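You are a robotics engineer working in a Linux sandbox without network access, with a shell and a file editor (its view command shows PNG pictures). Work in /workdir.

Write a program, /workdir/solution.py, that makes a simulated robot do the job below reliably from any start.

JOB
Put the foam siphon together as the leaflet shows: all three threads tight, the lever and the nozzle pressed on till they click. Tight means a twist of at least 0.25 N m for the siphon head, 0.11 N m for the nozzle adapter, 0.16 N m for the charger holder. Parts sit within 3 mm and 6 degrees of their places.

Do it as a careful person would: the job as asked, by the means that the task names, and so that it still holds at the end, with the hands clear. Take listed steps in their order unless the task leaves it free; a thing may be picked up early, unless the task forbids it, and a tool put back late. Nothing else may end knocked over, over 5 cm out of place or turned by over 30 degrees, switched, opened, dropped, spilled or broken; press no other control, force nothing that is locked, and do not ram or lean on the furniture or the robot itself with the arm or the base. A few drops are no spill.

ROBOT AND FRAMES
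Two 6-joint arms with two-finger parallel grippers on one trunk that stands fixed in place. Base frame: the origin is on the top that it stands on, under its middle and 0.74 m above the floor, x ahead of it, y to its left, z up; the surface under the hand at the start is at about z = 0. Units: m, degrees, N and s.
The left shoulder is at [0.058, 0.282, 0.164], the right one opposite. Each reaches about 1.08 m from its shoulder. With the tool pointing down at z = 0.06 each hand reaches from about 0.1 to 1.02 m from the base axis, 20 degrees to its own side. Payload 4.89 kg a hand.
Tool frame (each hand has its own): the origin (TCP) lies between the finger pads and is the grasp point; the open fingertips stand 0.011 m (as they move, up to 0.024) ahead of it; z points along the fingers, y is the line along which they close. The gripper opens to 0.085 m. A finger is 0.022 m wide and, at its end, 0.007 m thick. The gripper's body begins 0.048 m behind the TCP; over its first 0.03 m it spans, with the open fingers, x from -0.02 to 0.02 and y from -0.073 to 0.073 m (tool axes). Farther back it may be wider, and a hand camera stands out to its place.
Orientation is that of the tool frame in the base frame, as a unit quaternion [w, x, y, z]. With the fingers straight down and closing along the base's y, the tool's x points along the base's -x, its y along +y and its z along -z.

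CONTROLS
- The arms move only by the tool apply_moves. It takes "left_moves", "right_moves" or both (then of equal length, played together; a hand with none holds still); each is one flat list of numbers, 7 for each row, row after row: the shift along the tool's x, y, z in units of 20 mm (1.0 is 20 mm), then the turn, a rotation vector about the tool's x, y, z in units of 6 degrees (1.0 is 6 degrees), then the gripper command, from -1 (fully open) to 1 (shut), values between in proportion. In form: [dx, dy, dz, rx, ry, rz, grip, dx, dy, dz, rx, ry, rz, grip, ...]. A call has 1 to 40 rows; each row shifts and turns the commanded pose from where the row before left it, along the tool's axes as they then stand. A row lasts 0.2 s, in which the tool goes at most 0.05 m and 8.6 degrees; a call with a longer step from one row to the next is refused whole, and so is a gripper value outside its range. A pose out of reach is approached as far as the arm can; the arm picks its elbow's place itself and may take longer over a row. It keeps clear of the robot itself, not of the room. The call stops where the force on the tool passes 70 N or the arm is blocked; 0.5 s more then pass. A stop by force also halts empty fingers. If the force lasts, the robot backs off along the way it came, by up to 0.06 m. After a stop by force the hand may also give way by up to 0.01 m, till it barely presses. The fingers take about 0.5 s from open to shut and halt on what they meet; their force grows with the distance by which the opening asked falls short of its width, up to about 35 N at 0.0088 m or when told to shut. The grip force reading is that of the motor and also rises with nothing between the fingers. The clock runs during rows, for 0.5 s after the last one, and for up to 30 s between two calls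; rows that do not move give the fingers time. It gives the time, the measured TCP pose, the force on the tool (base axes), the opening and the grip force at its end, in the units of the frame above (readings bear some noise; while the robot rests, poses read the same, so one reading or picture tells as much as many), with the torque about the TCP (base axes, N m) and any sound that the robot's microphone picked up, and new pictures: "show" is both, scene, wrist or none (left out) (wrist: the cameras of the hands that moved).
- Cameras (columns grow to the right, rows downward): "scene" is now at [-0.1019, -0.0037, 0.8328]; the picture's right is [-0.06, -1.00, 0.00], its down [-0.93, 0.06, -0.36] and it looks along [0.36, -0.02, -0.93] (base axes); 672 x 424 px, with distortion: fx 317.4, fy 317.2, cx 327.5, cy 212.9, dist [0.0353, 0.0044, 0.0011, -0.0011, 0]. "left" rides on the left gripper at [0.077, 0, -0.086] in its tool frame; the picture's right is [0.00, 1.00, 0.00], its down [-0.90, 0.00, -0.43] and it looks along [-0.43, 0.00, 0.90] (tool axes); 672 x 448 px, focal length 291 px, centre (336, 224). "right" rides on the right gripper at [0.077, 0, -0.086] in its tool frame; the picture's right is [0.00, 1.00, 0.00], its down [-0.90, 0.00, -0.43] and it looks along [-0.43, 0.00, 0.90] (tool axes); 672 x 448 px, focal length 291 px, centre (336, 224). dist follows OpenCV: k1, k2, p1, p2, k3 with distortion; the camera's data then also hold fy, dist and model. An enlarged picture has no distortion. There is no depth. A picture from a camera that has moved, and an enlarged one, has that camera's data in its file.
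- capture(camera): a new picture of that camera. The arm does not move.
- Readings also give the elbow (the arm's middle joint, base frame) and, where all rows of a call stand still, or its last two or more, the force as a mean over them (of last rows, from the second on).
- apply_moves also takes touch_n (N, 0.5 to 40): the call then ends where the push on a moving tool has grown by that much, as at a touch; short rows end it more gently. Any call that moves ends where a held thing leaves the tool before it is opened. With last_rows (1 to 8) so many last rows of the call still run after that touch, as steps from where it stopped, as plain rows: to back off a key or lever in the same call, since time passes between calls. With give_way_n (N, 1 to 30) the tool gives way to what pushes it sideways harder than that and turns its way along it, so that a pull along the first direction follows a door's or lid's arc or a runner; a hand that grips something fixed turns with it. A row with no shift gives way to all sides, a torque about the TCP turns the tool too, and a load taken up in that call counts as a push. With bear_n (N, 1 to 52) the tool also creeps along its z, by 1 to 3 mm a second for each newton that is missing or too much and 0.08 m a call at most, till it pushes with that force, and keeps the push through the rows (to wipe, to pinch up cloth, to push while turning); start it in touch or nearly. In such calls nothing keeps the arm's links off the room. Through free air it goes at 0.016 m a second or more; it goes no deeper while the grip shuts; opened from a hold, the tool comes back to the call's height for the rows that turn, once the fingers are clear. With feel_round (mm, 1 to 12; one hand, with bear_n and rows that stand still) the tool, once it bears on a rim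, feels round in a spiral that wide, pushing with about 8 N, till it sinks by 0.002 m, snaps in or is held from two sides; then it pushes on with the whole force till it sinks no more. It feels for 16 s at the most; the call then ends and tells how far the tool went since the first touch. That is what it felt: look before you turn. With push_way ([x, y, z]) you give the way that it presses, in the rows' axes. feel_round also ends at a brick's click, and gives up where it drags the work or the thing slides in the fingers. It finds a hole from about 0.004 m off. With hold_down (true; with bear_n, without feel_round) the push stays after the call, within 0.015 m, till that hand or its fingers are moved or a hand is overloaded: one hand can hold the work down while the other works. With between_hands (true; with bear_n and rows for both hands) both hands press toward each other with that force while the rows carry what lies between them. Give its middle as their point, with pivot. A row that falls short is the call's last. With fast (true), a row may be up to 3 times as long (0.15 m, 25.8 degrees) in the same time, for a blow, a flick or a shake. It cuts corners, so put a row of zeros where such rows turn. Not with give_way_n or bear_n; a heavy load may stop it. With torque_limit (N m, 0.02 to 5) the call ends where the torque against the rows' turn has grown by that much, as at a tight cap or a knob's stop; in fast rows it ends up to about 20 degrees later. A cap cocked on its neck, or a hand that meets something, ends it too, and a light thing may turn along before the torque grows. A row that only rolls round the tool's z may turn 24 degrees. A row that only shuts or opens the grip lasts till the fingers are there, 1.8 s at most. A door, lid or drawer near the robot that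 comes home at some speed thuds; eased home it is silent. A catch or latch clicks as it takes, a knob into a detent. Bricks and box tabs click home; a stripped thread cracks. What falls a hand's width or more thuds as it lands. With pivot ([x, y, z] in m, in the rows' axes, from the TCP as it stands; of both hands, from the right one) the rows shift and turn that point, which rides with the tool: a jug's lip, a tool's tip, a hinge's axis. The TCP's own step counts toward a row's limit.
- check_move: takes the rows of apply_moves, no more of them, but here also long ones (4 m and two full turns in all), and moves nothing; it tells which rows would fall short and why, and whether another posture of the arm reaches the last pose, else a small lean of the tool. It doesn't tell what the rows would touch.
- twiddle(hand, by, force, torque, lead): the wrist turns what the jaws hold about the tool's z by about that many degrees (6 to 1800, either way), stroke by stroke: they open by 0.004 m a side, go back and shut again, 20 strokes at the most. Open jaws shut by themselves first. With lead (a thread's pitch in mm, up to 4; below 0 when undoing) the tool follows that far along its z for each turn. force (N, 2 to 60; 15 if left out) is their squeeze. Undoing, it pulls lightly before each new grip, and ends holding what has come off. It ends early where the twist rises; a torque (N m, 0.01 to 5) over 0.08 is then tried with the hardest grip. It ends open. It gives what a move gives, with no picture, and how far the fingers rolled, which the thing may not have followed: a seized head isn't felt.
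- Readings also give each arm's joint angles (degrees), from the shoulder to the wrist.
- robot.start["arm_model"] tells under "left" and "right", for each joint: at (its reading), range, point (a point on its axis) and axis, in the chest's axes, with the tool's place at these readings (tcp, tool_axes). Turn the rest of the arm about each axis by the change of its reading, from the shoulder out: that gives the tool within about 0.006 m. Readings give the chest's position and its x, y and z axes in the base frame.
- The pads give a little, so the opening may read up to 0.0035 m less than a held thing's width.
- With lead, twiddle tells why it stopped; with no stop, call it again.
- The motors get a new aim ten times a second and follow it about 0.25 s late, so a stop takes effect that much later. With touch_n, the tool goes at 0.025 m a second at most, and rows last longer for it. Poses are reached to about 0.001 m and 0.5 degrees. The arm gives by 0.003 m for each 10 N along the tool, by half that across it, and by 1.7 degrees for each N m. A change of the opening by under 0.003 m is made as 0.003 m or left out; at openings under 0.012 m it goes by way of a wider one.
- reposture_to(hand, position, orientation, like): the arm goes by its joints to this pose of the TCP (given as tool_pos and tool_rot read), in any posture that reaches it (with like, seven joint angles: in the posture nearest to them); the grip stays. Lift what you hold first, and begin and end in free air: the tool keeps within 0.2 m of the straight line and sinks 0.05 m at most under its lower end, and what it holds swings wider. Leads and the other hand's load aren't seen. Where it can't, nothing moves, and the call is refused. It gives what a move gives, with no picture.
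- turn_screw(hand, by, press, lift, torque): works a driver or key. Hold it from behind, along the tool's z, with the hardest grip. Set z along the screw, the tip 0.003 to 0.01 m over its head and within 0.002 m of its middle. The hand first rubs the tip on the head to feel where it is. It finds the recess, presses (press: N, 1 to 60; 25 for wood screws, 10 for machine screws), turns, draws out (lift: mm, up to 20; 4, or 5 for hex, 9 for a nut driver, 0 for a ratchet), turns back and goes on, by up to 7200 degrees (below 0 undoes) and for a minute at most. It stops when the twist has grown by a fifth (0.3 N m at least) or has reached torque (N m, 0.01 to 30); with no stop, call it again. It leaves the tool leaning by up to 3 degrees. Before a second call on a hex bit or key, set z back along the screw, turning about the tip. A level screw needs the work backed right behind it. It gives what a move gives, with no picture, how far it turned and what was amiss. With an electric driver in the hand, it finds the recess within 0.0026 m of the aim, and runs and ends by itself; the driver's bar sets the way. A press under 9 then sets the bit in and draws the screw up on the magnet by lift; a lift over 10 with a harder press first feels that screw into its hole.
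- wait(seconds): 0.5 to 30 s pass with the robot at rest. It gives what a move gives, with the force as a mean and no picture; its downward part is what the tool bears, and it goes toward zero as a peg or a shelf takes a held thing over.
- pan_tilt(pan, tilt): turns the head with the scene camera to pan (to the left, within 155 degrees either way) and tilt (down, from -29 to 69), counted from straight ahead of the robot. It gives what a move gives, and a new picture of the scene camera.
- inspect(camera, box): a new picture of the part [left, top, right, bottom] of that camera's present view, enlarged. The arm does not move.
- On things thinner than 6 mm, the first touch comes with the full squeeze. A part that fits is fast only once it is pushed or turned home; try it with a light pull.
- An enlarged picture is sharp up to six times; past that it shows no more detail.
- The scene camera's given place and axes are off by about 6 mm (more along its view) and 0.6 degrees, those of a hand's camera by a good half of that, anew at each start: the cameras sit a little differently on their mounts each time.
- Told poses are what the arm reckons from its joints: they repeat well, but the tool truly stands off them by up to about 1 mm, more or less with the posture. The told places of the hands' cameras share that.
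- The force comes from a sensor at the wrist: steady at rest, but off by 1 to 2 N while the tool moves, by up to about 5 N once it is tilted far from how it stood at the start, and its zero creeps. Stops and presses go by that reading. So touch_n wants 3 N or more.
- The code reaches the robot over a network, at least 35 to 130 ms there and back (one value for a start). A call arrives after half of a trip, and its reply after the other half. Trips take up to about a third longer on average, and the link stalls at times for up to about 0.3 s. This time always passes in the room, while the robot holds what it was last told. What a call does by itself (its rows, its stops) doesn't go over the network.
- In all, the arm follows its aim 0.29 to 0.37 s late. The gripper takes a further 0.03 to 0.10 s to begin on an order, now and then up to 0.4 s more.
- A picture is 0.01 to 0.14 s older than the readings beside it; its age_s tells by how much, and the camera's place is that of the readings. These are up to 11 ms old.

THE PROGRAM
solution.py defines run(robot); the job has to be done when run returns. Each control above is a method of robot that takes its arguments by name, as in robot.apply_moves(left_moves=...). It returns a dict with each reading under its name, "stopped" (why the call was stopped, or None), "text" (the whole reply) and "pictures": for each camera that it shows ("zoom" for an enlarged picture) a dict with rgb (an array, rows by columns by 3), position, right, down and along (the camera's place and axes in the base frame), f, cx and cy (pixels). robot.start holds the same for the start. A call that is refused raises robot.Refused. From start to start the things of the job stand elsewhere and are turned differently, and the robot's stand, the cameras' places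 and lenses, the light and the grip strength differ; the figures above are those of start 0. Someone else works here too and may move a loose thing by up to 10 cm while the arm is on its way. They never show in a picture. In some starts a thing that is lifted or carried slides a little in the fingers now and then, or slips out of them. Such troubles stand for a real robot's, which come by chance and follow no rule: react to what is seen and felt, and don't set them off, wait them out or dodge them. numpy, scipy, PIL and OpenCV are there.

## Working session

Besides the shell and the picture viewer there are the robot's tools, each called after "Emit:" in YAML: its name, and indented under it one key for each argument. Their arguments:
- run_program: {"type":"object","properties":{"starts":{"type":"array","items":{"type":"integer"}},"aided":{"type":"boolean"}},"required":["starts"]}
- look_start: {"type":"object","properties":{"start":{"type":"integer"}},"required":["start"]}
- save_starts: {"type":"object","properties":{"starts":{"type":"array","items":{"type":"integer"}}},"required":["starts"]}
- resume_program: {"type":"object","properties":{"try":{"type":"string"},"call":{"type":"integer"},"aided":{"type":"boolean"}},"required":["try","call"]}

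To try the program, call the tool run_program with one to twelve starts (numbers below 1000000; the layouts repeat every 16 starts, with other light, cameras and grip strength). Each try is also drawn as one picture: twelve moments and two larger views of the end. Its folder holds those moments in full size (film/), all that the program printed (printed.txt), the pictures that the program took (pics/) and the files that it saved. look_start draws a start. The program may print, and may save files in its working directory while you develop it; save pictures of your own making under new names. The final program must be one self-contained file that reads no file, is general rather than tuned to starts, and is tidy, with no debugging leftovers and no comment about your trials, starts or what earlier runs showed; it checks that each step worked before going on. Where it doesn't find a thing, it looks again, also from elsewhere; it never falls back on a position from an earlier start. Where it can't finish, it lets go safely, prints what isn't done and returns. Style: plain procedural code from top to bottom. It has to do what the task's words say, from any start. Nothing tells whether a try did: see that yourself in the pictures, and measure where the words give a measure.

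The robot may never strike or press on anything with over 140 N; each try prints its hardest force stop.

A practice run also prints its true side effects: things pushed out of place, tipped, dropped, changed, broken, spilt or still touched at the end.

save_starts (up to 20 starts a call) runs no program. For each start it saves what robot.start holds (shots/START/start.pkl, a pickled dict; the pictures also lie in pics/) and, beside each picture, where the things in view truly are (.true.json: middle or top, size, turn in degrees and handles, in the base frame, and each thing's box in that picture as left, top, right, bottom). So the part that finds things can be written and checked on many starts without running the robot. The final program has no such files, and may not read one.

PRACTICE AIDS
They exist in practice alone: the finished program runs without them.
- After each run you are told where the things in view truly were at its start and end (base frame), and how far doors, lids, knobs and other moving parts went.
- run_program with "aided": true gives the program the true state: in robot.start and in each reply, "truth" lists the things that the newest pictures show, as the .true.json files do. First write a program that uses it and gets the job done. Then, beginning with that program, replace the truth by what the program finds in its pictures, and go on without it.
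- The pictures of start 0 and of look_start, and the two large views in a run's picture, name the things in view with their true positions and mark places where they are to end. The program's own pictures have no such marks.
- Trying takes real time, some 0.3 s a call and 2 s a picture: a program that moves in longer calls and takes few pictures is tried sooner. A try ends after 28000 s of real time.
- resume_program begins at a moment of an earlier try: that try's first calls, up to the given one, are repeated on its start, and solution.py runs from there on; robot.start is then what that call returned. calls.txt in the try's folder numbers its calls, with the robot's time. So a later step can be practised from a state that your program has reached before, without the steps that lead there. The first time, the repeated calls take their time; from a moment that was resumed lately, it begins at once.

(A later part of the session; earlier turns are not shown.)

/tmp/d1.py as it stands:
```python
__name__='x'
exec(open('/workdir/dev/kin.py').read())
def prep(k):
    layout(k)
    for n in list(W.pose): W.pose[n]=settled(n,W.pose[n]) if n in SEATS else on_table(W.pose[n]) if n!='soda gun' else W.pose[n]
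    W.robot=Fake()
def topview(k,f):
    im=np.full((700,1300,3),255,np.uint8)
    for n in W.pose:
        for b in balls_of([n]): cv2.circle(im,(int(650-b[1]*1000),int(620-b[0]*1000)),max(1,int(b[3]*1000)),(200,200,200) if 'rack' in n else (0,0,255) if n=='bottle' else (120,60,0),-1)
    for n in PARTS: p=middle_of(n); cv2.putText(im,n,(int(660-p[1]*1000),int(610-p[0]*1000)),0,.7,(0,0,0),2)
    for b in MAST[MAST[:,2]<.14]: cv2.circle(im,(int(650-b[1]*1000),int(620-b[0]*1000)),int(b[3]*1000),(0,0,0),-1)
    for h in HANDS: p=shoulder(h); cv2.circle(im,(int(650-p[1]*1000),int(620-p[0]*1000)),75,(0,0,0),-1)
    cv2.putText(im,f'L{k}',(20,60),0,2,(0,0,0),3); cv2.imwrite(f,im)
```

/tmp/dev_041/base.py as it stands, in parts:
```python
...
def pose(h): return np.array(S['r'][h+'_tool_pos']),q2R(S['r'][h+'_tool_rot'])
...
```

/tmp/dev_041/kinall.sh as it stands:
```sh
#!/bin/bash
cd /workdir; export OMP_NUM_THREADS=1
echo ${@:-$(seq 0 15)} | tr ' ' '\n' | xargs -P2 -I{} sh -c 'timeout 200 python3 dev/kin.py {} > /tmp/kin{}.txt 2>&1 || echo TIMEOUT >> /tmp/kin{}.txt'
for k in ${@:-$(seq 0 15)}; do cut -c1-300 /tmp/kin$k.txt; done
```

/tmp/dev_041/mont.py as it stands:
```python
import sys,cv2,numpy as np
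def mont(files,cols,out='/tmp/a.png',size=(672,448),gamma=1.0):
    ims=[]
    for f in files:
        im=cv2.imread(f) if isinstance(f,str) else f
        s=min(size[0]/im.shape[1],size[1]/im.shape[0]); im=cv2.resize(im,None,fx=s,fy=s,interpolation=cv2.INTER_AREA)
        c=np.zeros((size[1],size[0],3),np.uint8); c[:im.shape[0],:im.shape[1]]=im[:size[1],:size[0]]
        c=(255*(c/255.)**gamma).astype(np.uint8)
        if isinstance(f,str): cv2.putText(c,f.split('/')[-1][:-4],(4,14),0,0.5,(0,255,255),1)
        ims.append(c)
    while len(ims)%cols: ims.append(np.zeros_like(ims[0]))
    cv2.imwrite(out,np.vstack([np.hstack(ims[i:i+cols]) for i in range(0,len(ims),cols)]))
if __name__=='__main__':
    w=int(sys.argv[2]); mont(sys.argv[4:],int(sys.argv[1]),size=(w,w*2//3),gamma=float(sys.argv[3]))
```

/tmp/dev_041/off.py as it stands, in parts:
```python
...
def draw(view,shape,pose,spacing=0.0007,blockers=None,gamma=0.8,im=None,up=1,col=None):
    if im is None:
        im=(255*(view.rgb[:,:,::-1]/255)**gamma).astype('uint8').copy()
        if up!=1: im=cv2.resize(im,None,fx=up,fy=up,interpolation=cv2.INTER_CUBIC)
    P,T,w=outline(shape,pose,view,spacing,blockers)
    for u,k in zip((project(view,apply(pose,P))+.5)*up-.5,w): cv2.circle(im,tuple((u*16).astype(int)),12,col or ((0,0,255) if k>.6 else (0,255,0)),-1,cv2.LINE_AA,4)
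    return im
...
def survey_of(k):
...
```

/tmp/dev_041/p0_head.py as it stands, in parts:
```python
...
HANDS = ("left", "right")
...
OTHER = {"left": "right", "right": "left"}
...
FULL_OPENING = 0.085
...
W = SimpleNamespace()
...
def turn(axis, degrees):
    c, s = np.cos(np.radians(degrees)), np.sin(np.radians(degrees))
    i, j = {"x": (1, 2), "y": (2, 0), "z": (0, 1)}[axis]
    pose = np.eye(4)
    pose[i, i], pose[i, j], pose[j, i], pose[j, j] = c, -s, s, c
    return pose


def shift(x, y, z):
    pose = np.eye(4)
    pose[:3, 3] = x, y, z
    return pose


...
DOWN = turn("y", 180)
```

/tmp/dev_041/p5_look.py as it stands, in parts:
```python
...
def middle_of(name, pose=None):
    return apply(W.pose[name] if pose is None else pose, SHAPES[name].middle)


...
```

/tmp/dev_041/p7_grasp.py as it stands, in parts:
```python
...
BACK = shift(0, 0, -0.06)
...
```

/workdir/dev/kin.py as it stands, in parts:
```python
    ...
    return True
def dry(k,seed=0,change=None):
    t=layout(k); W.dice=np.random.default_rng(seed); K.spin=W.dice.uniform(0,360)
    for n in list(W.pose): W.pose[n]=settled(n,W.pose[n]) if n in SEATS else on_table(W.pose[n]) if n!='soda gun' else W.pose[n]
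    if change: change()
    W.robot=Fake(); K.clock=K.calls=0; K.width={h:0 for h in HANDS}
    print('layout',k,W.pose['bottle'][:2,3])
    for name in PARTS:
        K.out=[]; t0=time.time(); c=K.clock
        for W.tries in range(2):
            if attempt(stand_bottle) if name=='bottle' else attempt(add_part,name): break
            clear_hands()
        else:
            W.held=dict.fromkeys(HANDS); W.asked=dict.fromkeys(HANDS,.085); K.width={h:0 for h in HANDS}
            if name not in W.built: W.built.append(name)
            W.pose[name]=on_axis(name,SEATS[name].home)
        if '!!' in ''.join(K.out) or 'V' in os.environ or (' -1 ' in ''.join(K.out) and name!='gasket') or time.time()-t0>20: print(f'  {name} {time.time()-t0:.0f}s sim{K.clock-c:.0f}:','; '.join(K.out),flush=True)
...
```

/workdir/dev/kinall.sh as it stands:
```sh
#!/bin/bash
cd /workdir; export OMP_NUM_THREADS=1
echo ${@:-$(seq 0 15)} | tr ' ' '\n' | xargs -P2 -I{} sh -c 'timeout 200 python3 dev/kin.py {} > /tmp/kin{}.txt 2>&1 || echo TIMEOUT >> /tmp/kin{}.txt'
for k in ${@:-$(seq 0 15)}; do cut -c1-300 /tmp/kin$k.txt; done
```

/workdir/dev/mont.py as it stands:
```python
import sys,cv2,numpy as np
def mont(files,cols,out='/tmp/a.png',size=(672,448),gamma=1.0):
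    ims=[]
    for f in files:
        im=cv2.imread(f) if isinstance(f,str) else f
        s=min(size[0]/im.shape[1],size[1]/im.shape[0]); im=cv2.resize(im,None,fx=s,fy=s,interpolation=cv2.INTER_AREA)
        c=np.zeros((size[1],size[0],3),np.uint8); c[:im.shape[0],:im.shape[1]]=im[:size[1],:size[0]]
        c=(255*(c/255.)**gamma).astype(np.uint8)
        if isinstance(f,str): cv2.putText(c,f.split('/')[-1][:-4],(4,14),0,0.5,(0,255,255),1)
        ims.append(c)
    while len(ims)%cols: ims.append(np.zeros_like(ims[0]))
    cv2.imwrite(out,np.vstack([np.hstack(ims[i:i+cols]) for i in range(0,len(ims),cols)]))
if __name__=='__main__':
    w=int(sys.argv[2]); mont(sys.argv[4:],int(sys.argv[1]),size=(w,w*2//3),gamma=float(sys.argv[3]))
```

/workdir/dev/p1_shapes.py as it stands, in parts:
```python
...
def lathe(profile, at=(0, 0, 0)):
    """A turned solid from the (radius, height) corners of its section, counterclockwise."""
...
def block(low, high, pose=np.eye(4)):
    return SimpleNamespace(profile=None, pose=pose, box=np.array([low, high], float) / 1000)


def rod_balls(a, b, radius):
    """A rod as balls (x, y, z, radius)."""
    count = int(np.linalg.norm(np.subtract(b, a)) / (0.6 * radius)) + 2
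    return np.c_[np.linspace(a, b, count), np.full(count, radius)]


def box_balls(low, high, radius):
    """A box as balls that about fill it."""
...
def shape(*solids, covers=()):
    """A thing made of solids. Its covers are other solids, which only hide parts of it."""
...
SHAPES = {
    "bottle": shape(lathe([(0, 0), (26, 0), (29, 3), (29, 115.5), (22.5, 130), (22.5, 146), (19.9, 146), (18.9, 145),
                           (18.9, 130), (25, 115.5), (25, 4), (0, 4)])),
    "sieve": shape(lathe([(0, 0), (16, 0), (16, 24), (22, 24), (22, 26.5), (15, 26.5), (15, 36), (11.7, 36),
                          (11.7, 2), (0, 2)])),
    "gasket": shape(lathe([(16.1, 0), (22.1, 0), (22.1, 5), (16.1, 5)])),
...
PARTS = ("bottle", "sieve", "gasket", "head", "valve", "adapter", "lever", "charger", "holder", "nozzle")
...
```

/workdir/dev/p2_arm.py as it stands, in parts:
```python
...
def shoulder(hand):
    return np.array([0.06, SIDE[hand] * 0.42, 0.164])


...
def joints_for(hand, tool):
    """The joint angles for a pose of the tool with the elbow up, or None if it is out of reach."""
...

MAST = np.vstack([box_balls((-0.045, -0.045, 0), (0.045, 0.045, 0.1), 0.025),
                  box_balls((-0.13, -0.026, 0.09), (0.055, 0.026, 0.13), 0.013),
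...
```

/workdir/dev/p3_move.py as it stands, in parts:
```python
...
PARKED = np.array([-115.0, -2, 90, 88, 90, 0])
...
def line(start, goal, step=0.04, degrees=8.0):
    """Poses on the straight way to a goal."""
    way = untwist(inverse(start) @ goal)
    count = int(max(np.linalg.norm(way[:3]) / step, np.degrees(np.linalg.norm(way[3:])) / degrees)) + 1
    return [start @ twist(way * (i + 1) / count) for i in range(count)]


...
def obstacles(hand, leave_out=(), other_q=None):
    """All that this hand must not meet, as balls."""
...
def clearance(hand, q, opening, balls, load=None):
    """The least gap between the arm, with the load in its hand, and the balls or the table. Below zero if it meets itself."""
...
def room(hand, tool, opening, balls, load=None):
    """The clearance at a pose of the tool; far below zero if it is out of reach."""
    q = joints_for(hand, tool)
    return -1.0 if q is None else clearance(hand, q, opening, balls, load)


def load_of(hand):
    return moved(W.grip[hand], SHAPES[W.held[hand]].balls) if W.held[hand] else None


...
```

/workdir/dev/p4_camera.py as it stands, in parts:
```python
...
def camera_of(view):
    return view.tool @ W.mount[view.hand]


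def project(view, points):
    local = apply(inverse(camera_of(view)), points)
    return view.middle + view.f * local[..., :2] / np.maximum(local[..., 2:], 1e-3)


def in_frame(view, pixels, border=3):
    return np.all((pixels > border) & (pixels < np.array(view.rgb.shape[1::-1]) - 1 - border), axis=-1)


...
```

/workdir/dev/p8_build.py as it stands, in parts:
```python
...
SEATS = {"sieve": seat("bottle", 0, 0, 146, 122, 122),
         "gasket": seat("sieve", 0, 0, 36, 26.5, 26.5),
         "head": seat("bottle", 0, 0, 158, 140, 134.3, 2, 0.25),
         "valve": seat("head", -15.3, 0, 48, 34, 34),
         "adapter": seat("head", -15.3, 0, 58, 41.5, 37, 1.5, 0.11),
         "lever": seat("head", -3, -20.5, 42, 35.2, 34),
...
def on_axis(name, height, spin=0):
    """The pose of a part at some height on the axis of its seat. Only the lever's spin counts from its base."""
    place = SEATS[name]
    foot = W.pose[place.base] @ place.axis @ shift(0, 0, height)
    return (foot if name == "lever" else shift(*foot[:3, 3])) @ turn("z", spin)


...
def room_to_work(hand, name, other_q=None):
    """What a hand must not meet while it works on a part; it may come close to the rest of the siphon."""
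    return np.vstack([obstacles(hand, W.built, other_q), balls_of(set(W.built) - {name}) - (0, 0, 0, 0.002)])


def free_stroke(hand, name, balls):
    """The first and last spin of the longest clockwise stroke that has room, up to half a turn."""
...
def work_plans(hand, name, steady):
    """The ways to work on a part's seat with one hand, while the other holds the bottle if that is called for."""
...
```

View /tmp/a.png

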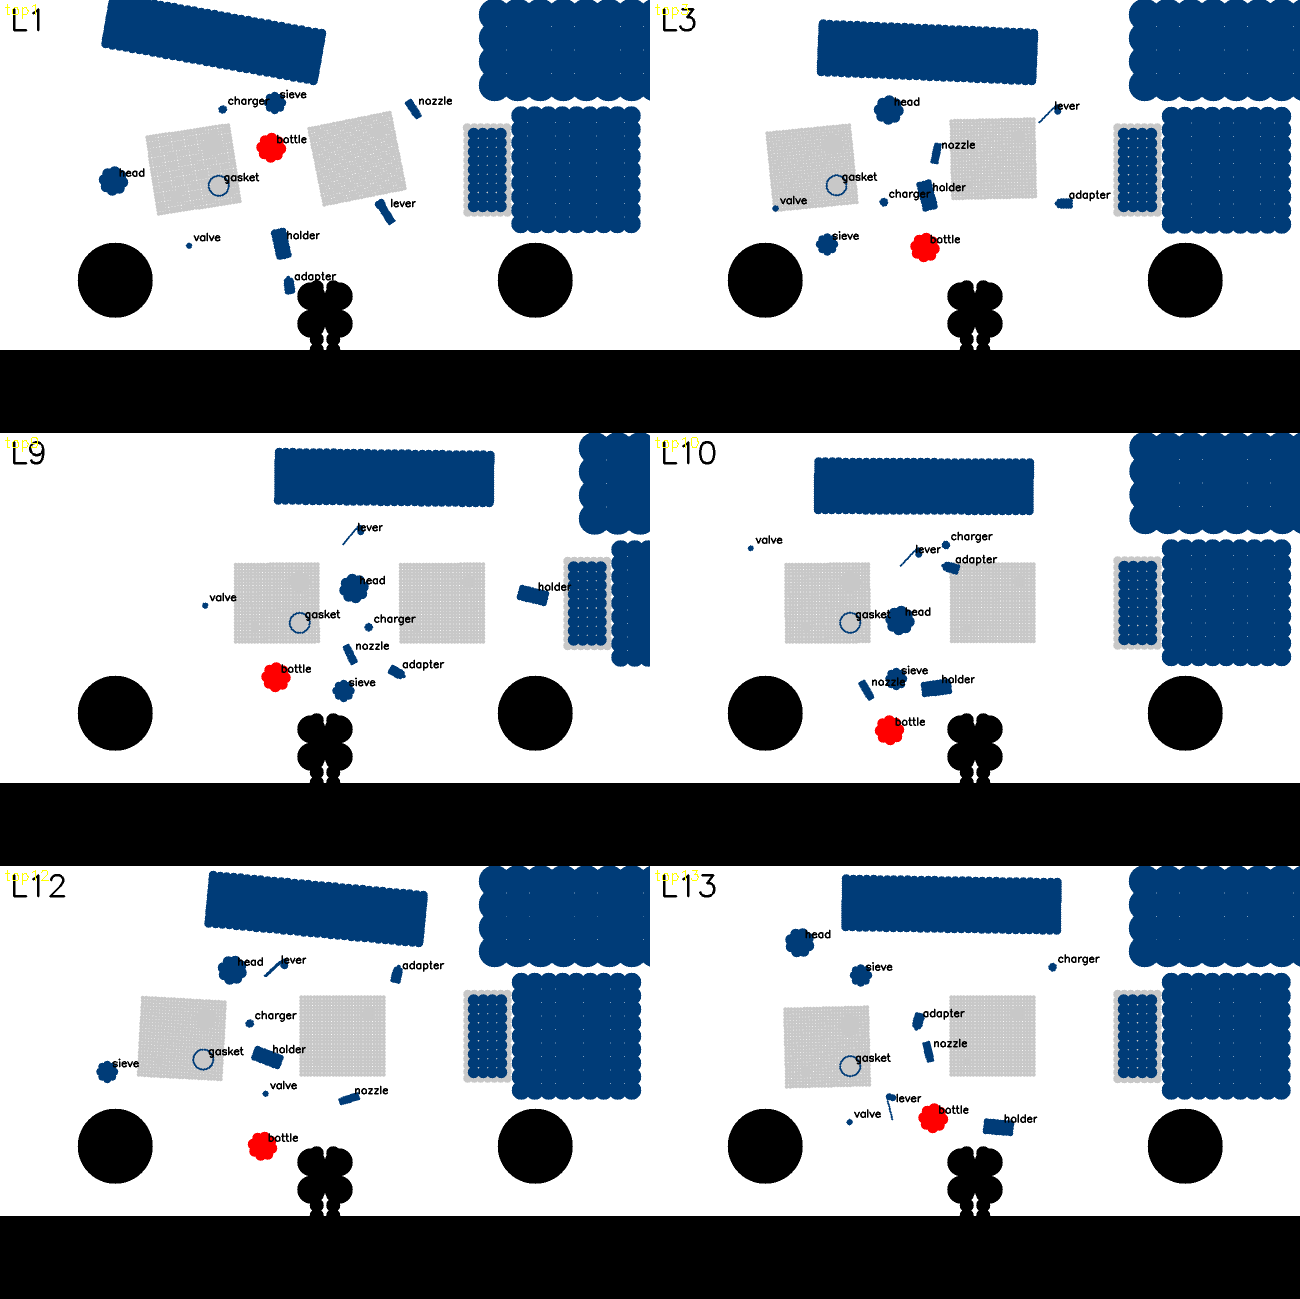

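```bash
cd /workdir; export OMP_NUM_THREADS=1; cat >> dev/kin.py.tmp <<'EOF'
EOF
rm dev/kin.py.tmp
python3 - <<'EOF'
P='/workdir/dev/kin.py'; s=open(P).read()
s=s.replace("def dry(k,","""_travel=travel
def travel(hand,goal):
    try: _travel(hand,goal)
    except Trouble:
        b,l=obstacles(hand),load_of(hand); q=joints_for(hand,goal)
        K.out.append(f"[{traceback.extract_stack()[-2].name}:{traceback.extract_stack()[-2].line[:30]} goal {room(hand,goal,W.opening[hand],b,l)*1000:.0f} here {clearance(hand,W.q[hand],W.opening[hand],b,l)*1000:.0f} q{W.q[hand].round()}->{None if q is None else q.round()} other{W.q[OTHER[hand]].round()}]")
        raise
def dry(k,""")
open(P,'w').write(s)
EOF
sed -i 's/cut -c1-300/cut -c1-${W:-300}/' dev/kinall.sh; W=900 dev/kinall.sh 1 13
```

```text
layout 1 [0.3243 0.1074]
  adapter 4s sim52: !!no way to take hold of the adapter; !!no way to take hold of the adapter
  lever 9s sim200: way left 2 6 16; plan left 0 True; [take_places:travel(hand, plan.hover) goal 19 here 118 q[-115.   -2.   90.   88.   90.    0.]->[ 33. -12. 113. 101.  90. -88.] other[ 73.  37. 105. 133. 160. 100.]]; !!no free way for the left arm; plan left 0 True; [take_places:travel(hand, plan.hover) goal 19 here 118 q[-115.   -2.   90.   88.   90.    0.]->[ 33. -12. 113. 101.  90. -88.] other[ 73.  37. 105. 133. 160. 100.]]; !!no free way for the left arm; plan left 0 True
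  holder 8s sim193: way right 1 10 30; plan left 300 True; [take_places:travel(hand, plan.hover) goal 21 here 118 q[-115.   -2.   90.   88.   90.   -0.]->[ 33. -11.  99.  89.  90. -27.] other[ 73.  37. 105. 133. 160. 100.]]; !!no free way for the left arm; plan left 340 True
layout 13 [0.1153 0.0833]
  bottle 7s sim45: way right -1 0 45; laid bottle [0.38 0.1  0.  ]
  valve 15s sim90: [park:travel(arm, link_frames(arm, P goal 17 here 14 q[ 72.  36. 104. 136. 152.  94.]->[-115.   -2.   90.   88.   90.   -0.] other[ 28.  -6. 113. 107.  90.  54.]]; !!no free way for the right arm; way right 0 5 12; plan right 40 True
  adapter 6s sim192: way right 1 19 21; !!no way to hand the adapter over; laid adapter [0.22 0.16 0.  ]; way right 1 0 21; plan left 160 True
```

```bash
cd /workdir; export OMP_NUM_THREADS=1; cat > /tmp/d3.py <<'EOF'
exec(open('/tmp/d1.py').read())
prep(3)
for n in PARTS[1:]: W.pose.pop(n)
W.built=['bottle','sieve','gasket']
t0=time.time()
for x in np.arange(.44,.1,-.04):
    row=''
    for y in np.arange(.28,-.29,-.04):
        W.pose['bottle']=shift(x,y,0)
        for n in('sieve','gasket'): W.pose[n]=on_axis(n,SEATS[n].home)
        row+=' '+''.join(h[0] if any(work_plans(h,'head',False)) else '.' for h in HANDS)
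    print(f'{x:.2f}',row,flush=True)
print(time.time()-t0)
EOF
python3 /tmp/d3.py
```

```text
0.44  lr lr lr lr lr lr lr lr lr lr lr lr lr lr ..
0.40  lr lr lr lr lr lr lr lr lr lr lr lr lr lr ..
0.36  .r .r lr lr lr .r lr lr lr lr lr lr lr l. l.
0.32  .r .r lr lr lr lr lr lr lr lr .r lr lr lr .r
0.28  l. lr lr lr lr lr .r lr .r .r .r .r .r .r .r
0.24  l. l. l. lr lr lr lr lr .r .r .r .r .r .r .r
0.20  l. l. l. lr lr lr lr lr lr lr .r .r .r .r .r
0.16  l. l. l. lr lr lr lr lr lr lr lr .r .r .r .r
0.12  .. l. l. l. lr lr lr lr lr lr lr .r .r .r ..
115.47530817985535
```

```bash
cd /workdir; export OMP_NUM_THREADS=1; cat > /tmp/d4.py <<'EOF'
exec(open('/tmp/d1.py').read())
V,t=survey_of(1); m=dict(W.mount); prep(1)
print(t['adapter'],middle_of('adapter'),W.pose['adapter'][:3,2])
foot=shape(block((-45,-45,0),(45,45,100)),block((-130,-26,90),(55,26,130)))
fs=[]
for v in sorted(V,key=lambda v:np.linalg.norm(camera_of(v)[:2,3]-(.05,.07)))[:4]:
    im=draw(v,foot,np.eye(4),.004,None,up=2); im=draw(v,SHAPES['adapter'],W.pose['adapter'],.003,None,im=im,up=2)
    u=(project(v,np.array([.03,.03,.04]))*2).astype(int); a=np.clip(u-(330,260),0,(1344-660,896-520))
    fs.append(f'/tmp/f{len(fs)}.png'); cv2.imwrite(fs[-1],im[a[1]:a[1]+520,a[0]:a[0]+660])
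os.system('python3 dev/mont.py 2 600 1 '+' '.join(fs))
for k in range(16):
    prep(k); print(k,[(n,(middle_of(n)[:2]*1000).round().tolist()) for n in PARTS if np.hypot(*middle_of(n)[:2])<.135 or min(np.hypot(*(middle_of(n)-shoulder(h))[:2]) for h in HANDS)<.16])
EOF
python3 /tmp/d4.py
```

```text
{'name': 'nozzle adapter', 'centre': [0.055, 0.072, 0.011], 'size': [0.021, 0.021, 0.036], 'yaw': -172.0, 'tilt': 90, 'foot_top_z': [0.0, 0.021]} [0.0504 0.0717 0.0072] [0.9706 0.1186 0.2095]
0 [('nozzle', [111.0, -19.0])]
1 [('adapter', [50.0, 72.0])]
2 [('valve', [-0.0, 129.0]), ('adapter', [88.0, -35.0]), ('holder', [84.0, -106.0])]
3 [('sieve', [131.0, 296.0]), ('valve', [203.0, 400.0])]
4 [('head', [145.0, 286.0])]
5 []
6 [('charger', [96.0, -6.0])]
7 []
8 [('adapter', [66.0, -69.0])]
9 [('sieve', [104.0, -37.0])]
10 [('holder', [110.0, 77.0])]
11 [('sieve', [93.0, 264.0])]
12 [('sieve', [208.0, 435.0])]
13 [('holder', [97.0, -47.0])]
14 [('adapter', [81.0, -55.0])]
15 []
```

View /tmp/a.png

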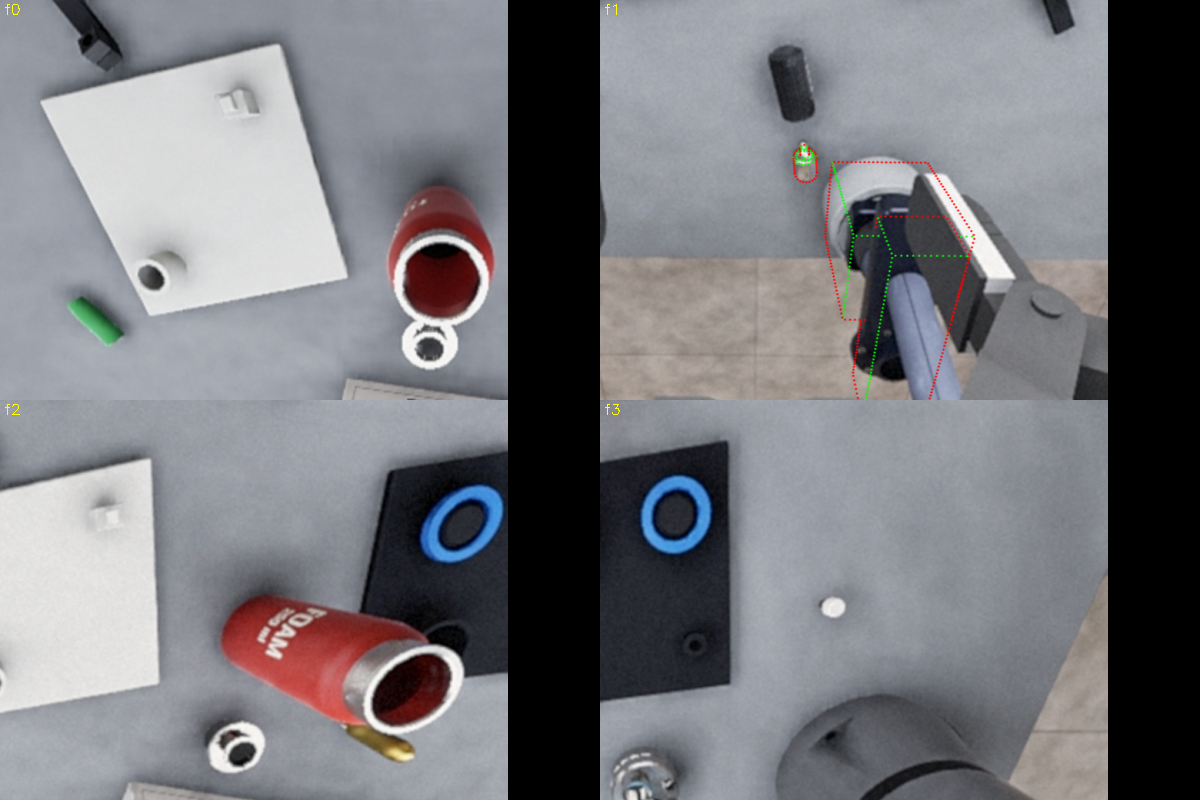

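```bash
cd /workdir; export OMP_NUM_THREADS=1; cat > /tmp/d4.py <<'EOF'
exec(open('/tmp/d1.py').read())
V,t=survey_of(1); prep(1)
foot=shape(lathe([(0,0),(45,0),(45,60),(0,60)]),block((-130,-26,90),(55,26,130)))
fs=[]
p=np.array([0,0,.06])
for v in [v for v in V if in_frame(v,project(v,p),30)][:6]:
    im=draw(v,foot,np.eye(4),.006,None,up=2,gamma=.6)
    u=(project(v,p)*2).astype(int); a=np.clip(u-(250,230),0,(1344-500,896-460))
    fs.append(f'/tmp/f{len(fs)}.png'); cv2.imwrite(fs[-1],im[a[1]:a[1]+460,a[0]:a[0]+500]); print(camera_of(v)[:3,3])
from PIL import Image
ims=[cv2.imread(f) for f in fs]; ims+=[ims[0]*0]*(6-len(ims))
cv2.imwrite('/tmp/a.png',np.vstack([np.hstack(ims[:3]),np.hstack(ims[3:6])]) if len(fs)>3 else np.hstack(ims[:3]))
EOF
python3 /tmp/d4.py
```

```text
[ 0.2727 -0.1236  0.3518]
[0.4334 0.056  0.3514]
[0.2783 0.1215 0.3593]
[ 0.438  -0.0584  0.3587]
```

View /tmp/a.png

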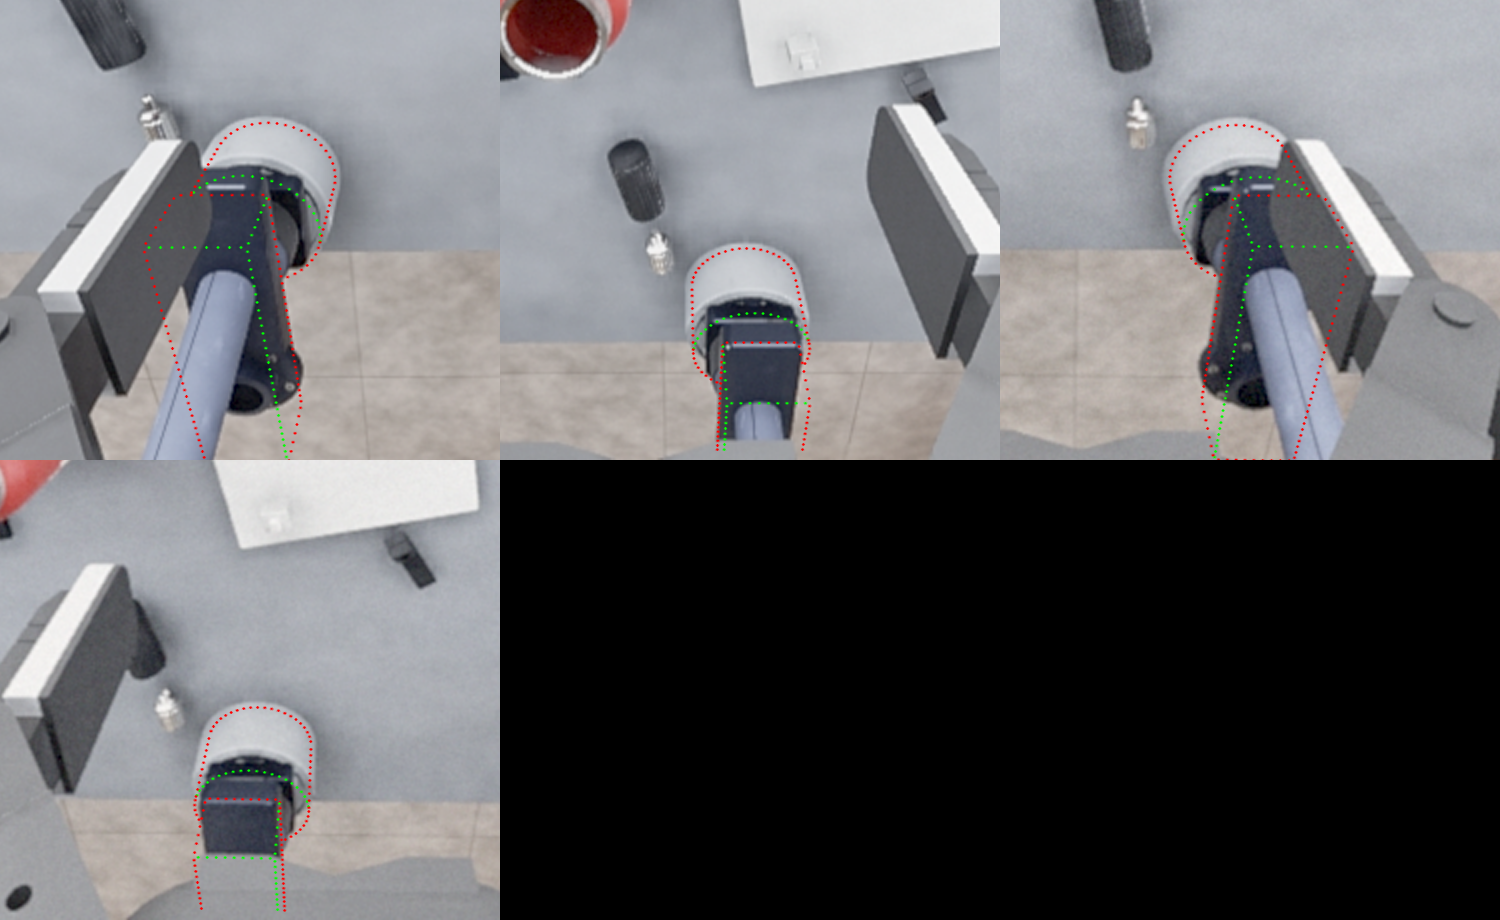

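```bash
cd /workdir; export OMP_NUM_THREADS=1; python3 - <<'EOF'
def edit(P):
    global s,path
    path=P; s=open(P).read()
def sub(old,new):
    global s
    assert s.count(old)==1,(s.count(old),old); s=s.replace(old,new); open(path,'w').write(s)
def cut(a,b,new):
    global s
    i=s.index(a); j=s.index(b,i) if b else len(s); s=s[:i]+new+s[j:]; open(path,'w').write(s)
edit('dev/p2_arm.py')
sub('box_balls((-0.045, -0.045, 0), (0.045, 0.045, 0.1), 0.025)','rod_balls((0, 0, 0), (0, 0, 0.075), 0.052)')
EOF
cat > dev/ed.py <<'EOF'
import os; os.chdir('/workdir')
def edit(P):
    global s,path
    path='dev/'+[f for f in sorted(os.listdir('dev')) if f.startswith(P)][0]; s=open(path).read()
def sub(old,new):
    global s
    assert s.count(old)==1,(s.count(old),old); s=s.replace(old,new); open(path,'w').write(s)
def cut(a,b,new):
    global s
    assert s.count(a)==1,(s.count(a),a)
    i=s.index(a); j=s.index(b,i+1) if b else len(s); s=s[:i]+new+s[j:]; open(path,'w').write(s)
EOF
cp /tmp/d1.py dev/d1.py
cat > /tmp/d3.py <<'EOF'
exec(open('/tmp/d1.py').read())
VAR=[(72,.08,0),(62,.06,0),(70,.095,0),(80,.1,0),(58,.085,0),(88,.085,180),(80,.06,180),(70,.045,180)]
def ways_to_hold(hand):
    balls = obstacles(hand, (), PARKED)
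    tilt,height,flip=CUR
    poses = [shift(*W.pose["bottle"][:2, 3], height) @ turn("z", yaw) @ turn("y", -tilt) @ DOWN @ turn('z',flip)@ shift(0, 0, -0.01) for yaw in range(0, 360, 15)]
    gaps = [min(room(hand, pose @ way, FULL_OPENING, balls) for way in (np.eye(4), BACK)) for pose in poses]
    return [(poses[i], gaps[i]) for i in np.argsort(gaps)[::-1] if gaps[i] > 0.005]
for k,xy in [(3,(.3,-.2)),(1,None),(0,None),(6,None),(14,None),(5,None),(13,(.38,.1))]:
    prep(k); W.built=['bottle','sieve','gasket']
    if xy: W.pose['bottle']=shift(*xy,0)
    for n in('sieve','gasket'): W.pose[n]=on_axis(n,SEATS[n].home)
    W.pose.pop('head'); row=''
    for CUR in VAR:
        row+=' | '
        for h in HANDS:
            st=[np.subtract(*free_stroke(h,'head',room_to_work(h,'head',joints_for(OTHER[h],p)))) for p,g in ways_to_hold(OTHER[h])]
            row+=f'{sum(x>25 for x in st)}/{len(st)}:{max(st,default=0):3d} '
    print(k,row,flush=True)
EOF
python3 /tmp/d3.py
```

```text
3  | 0/3:  0 0/0:  0  | 0/4:  0 0/0:  0  | 0/4:  0 0/0:  0  | 0/2:  0 0/0:  0  | 1/7: 30 5/6: 70  | 0/1:  0 0/0:  0  | 0/2:  0 0/0:  0  | 0/1:  0 0/0:  0 
1  | 0/1:  0 0/3:  0  | 1/2: 90 0/4:  0  | 0/1:  0 1/6:100  | 0/0:  0 0/2:  0  | 4/8: 70 2/8: 70  | 0/0:  0 0/2:  0  | 0/0:  0 0/1:  0  | 0/0:  0 0/2:  0 
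0  | 0/1:  0 0/3:  0  | 1/3:100 0/3:  0  | 1/4:110 0/4:  0  | 0/0:  0 0/2:  0  | 4/10: 70 4/9: 70  | 0/0:  0 0/1:  0  | 0/0:  0 0/1:  0  | 0/0:  0 0/1:  0 
6  | 2/2:180 1/3:180  | 2/2:100 1/4:100  | 2/3:110 2/4:100  | 2/2:180 0/0:  0  | 3/7: 70 5/8: 70  | 1/1:180 0/1:  0  | 2/2:180 0/1:  0  | 2/2:100 0/4:  0 
14  | 1/1: 60 2/6:180  | 4/5:100 3/7:100  | 2/3:100 3/7:110  | 0/0:  0 2/4:180  | 7/12: 70 4/10: 70  | 0/0:  0 0/0:  0  | 0/0:  0 1/1:180  | 1/1: 60 1/2:100 
5  | 0/2:  0 1/3:180  | 2/5:100 2/5:100  | 0/4:  0 2/5:110  | 0/1:  0 1/1:180  | 3/8: 70 7/12: 70  | 0/0:  0 0/0:  0  | 0/0:  0 0/0:  0  | 0/1:  0 0/1:  0 
13  | 0/1: 20 2/5:180  | 2/5:100 4/8:100  | 0/1:  0 2/6:110  | 0/0:  0 2/3:180  | 5/10: 70 5/11: 70  | 0/0:  0 2/2:180  | 0/0:  0 2/2:180  | 0/0:  0 2/3:100 
```

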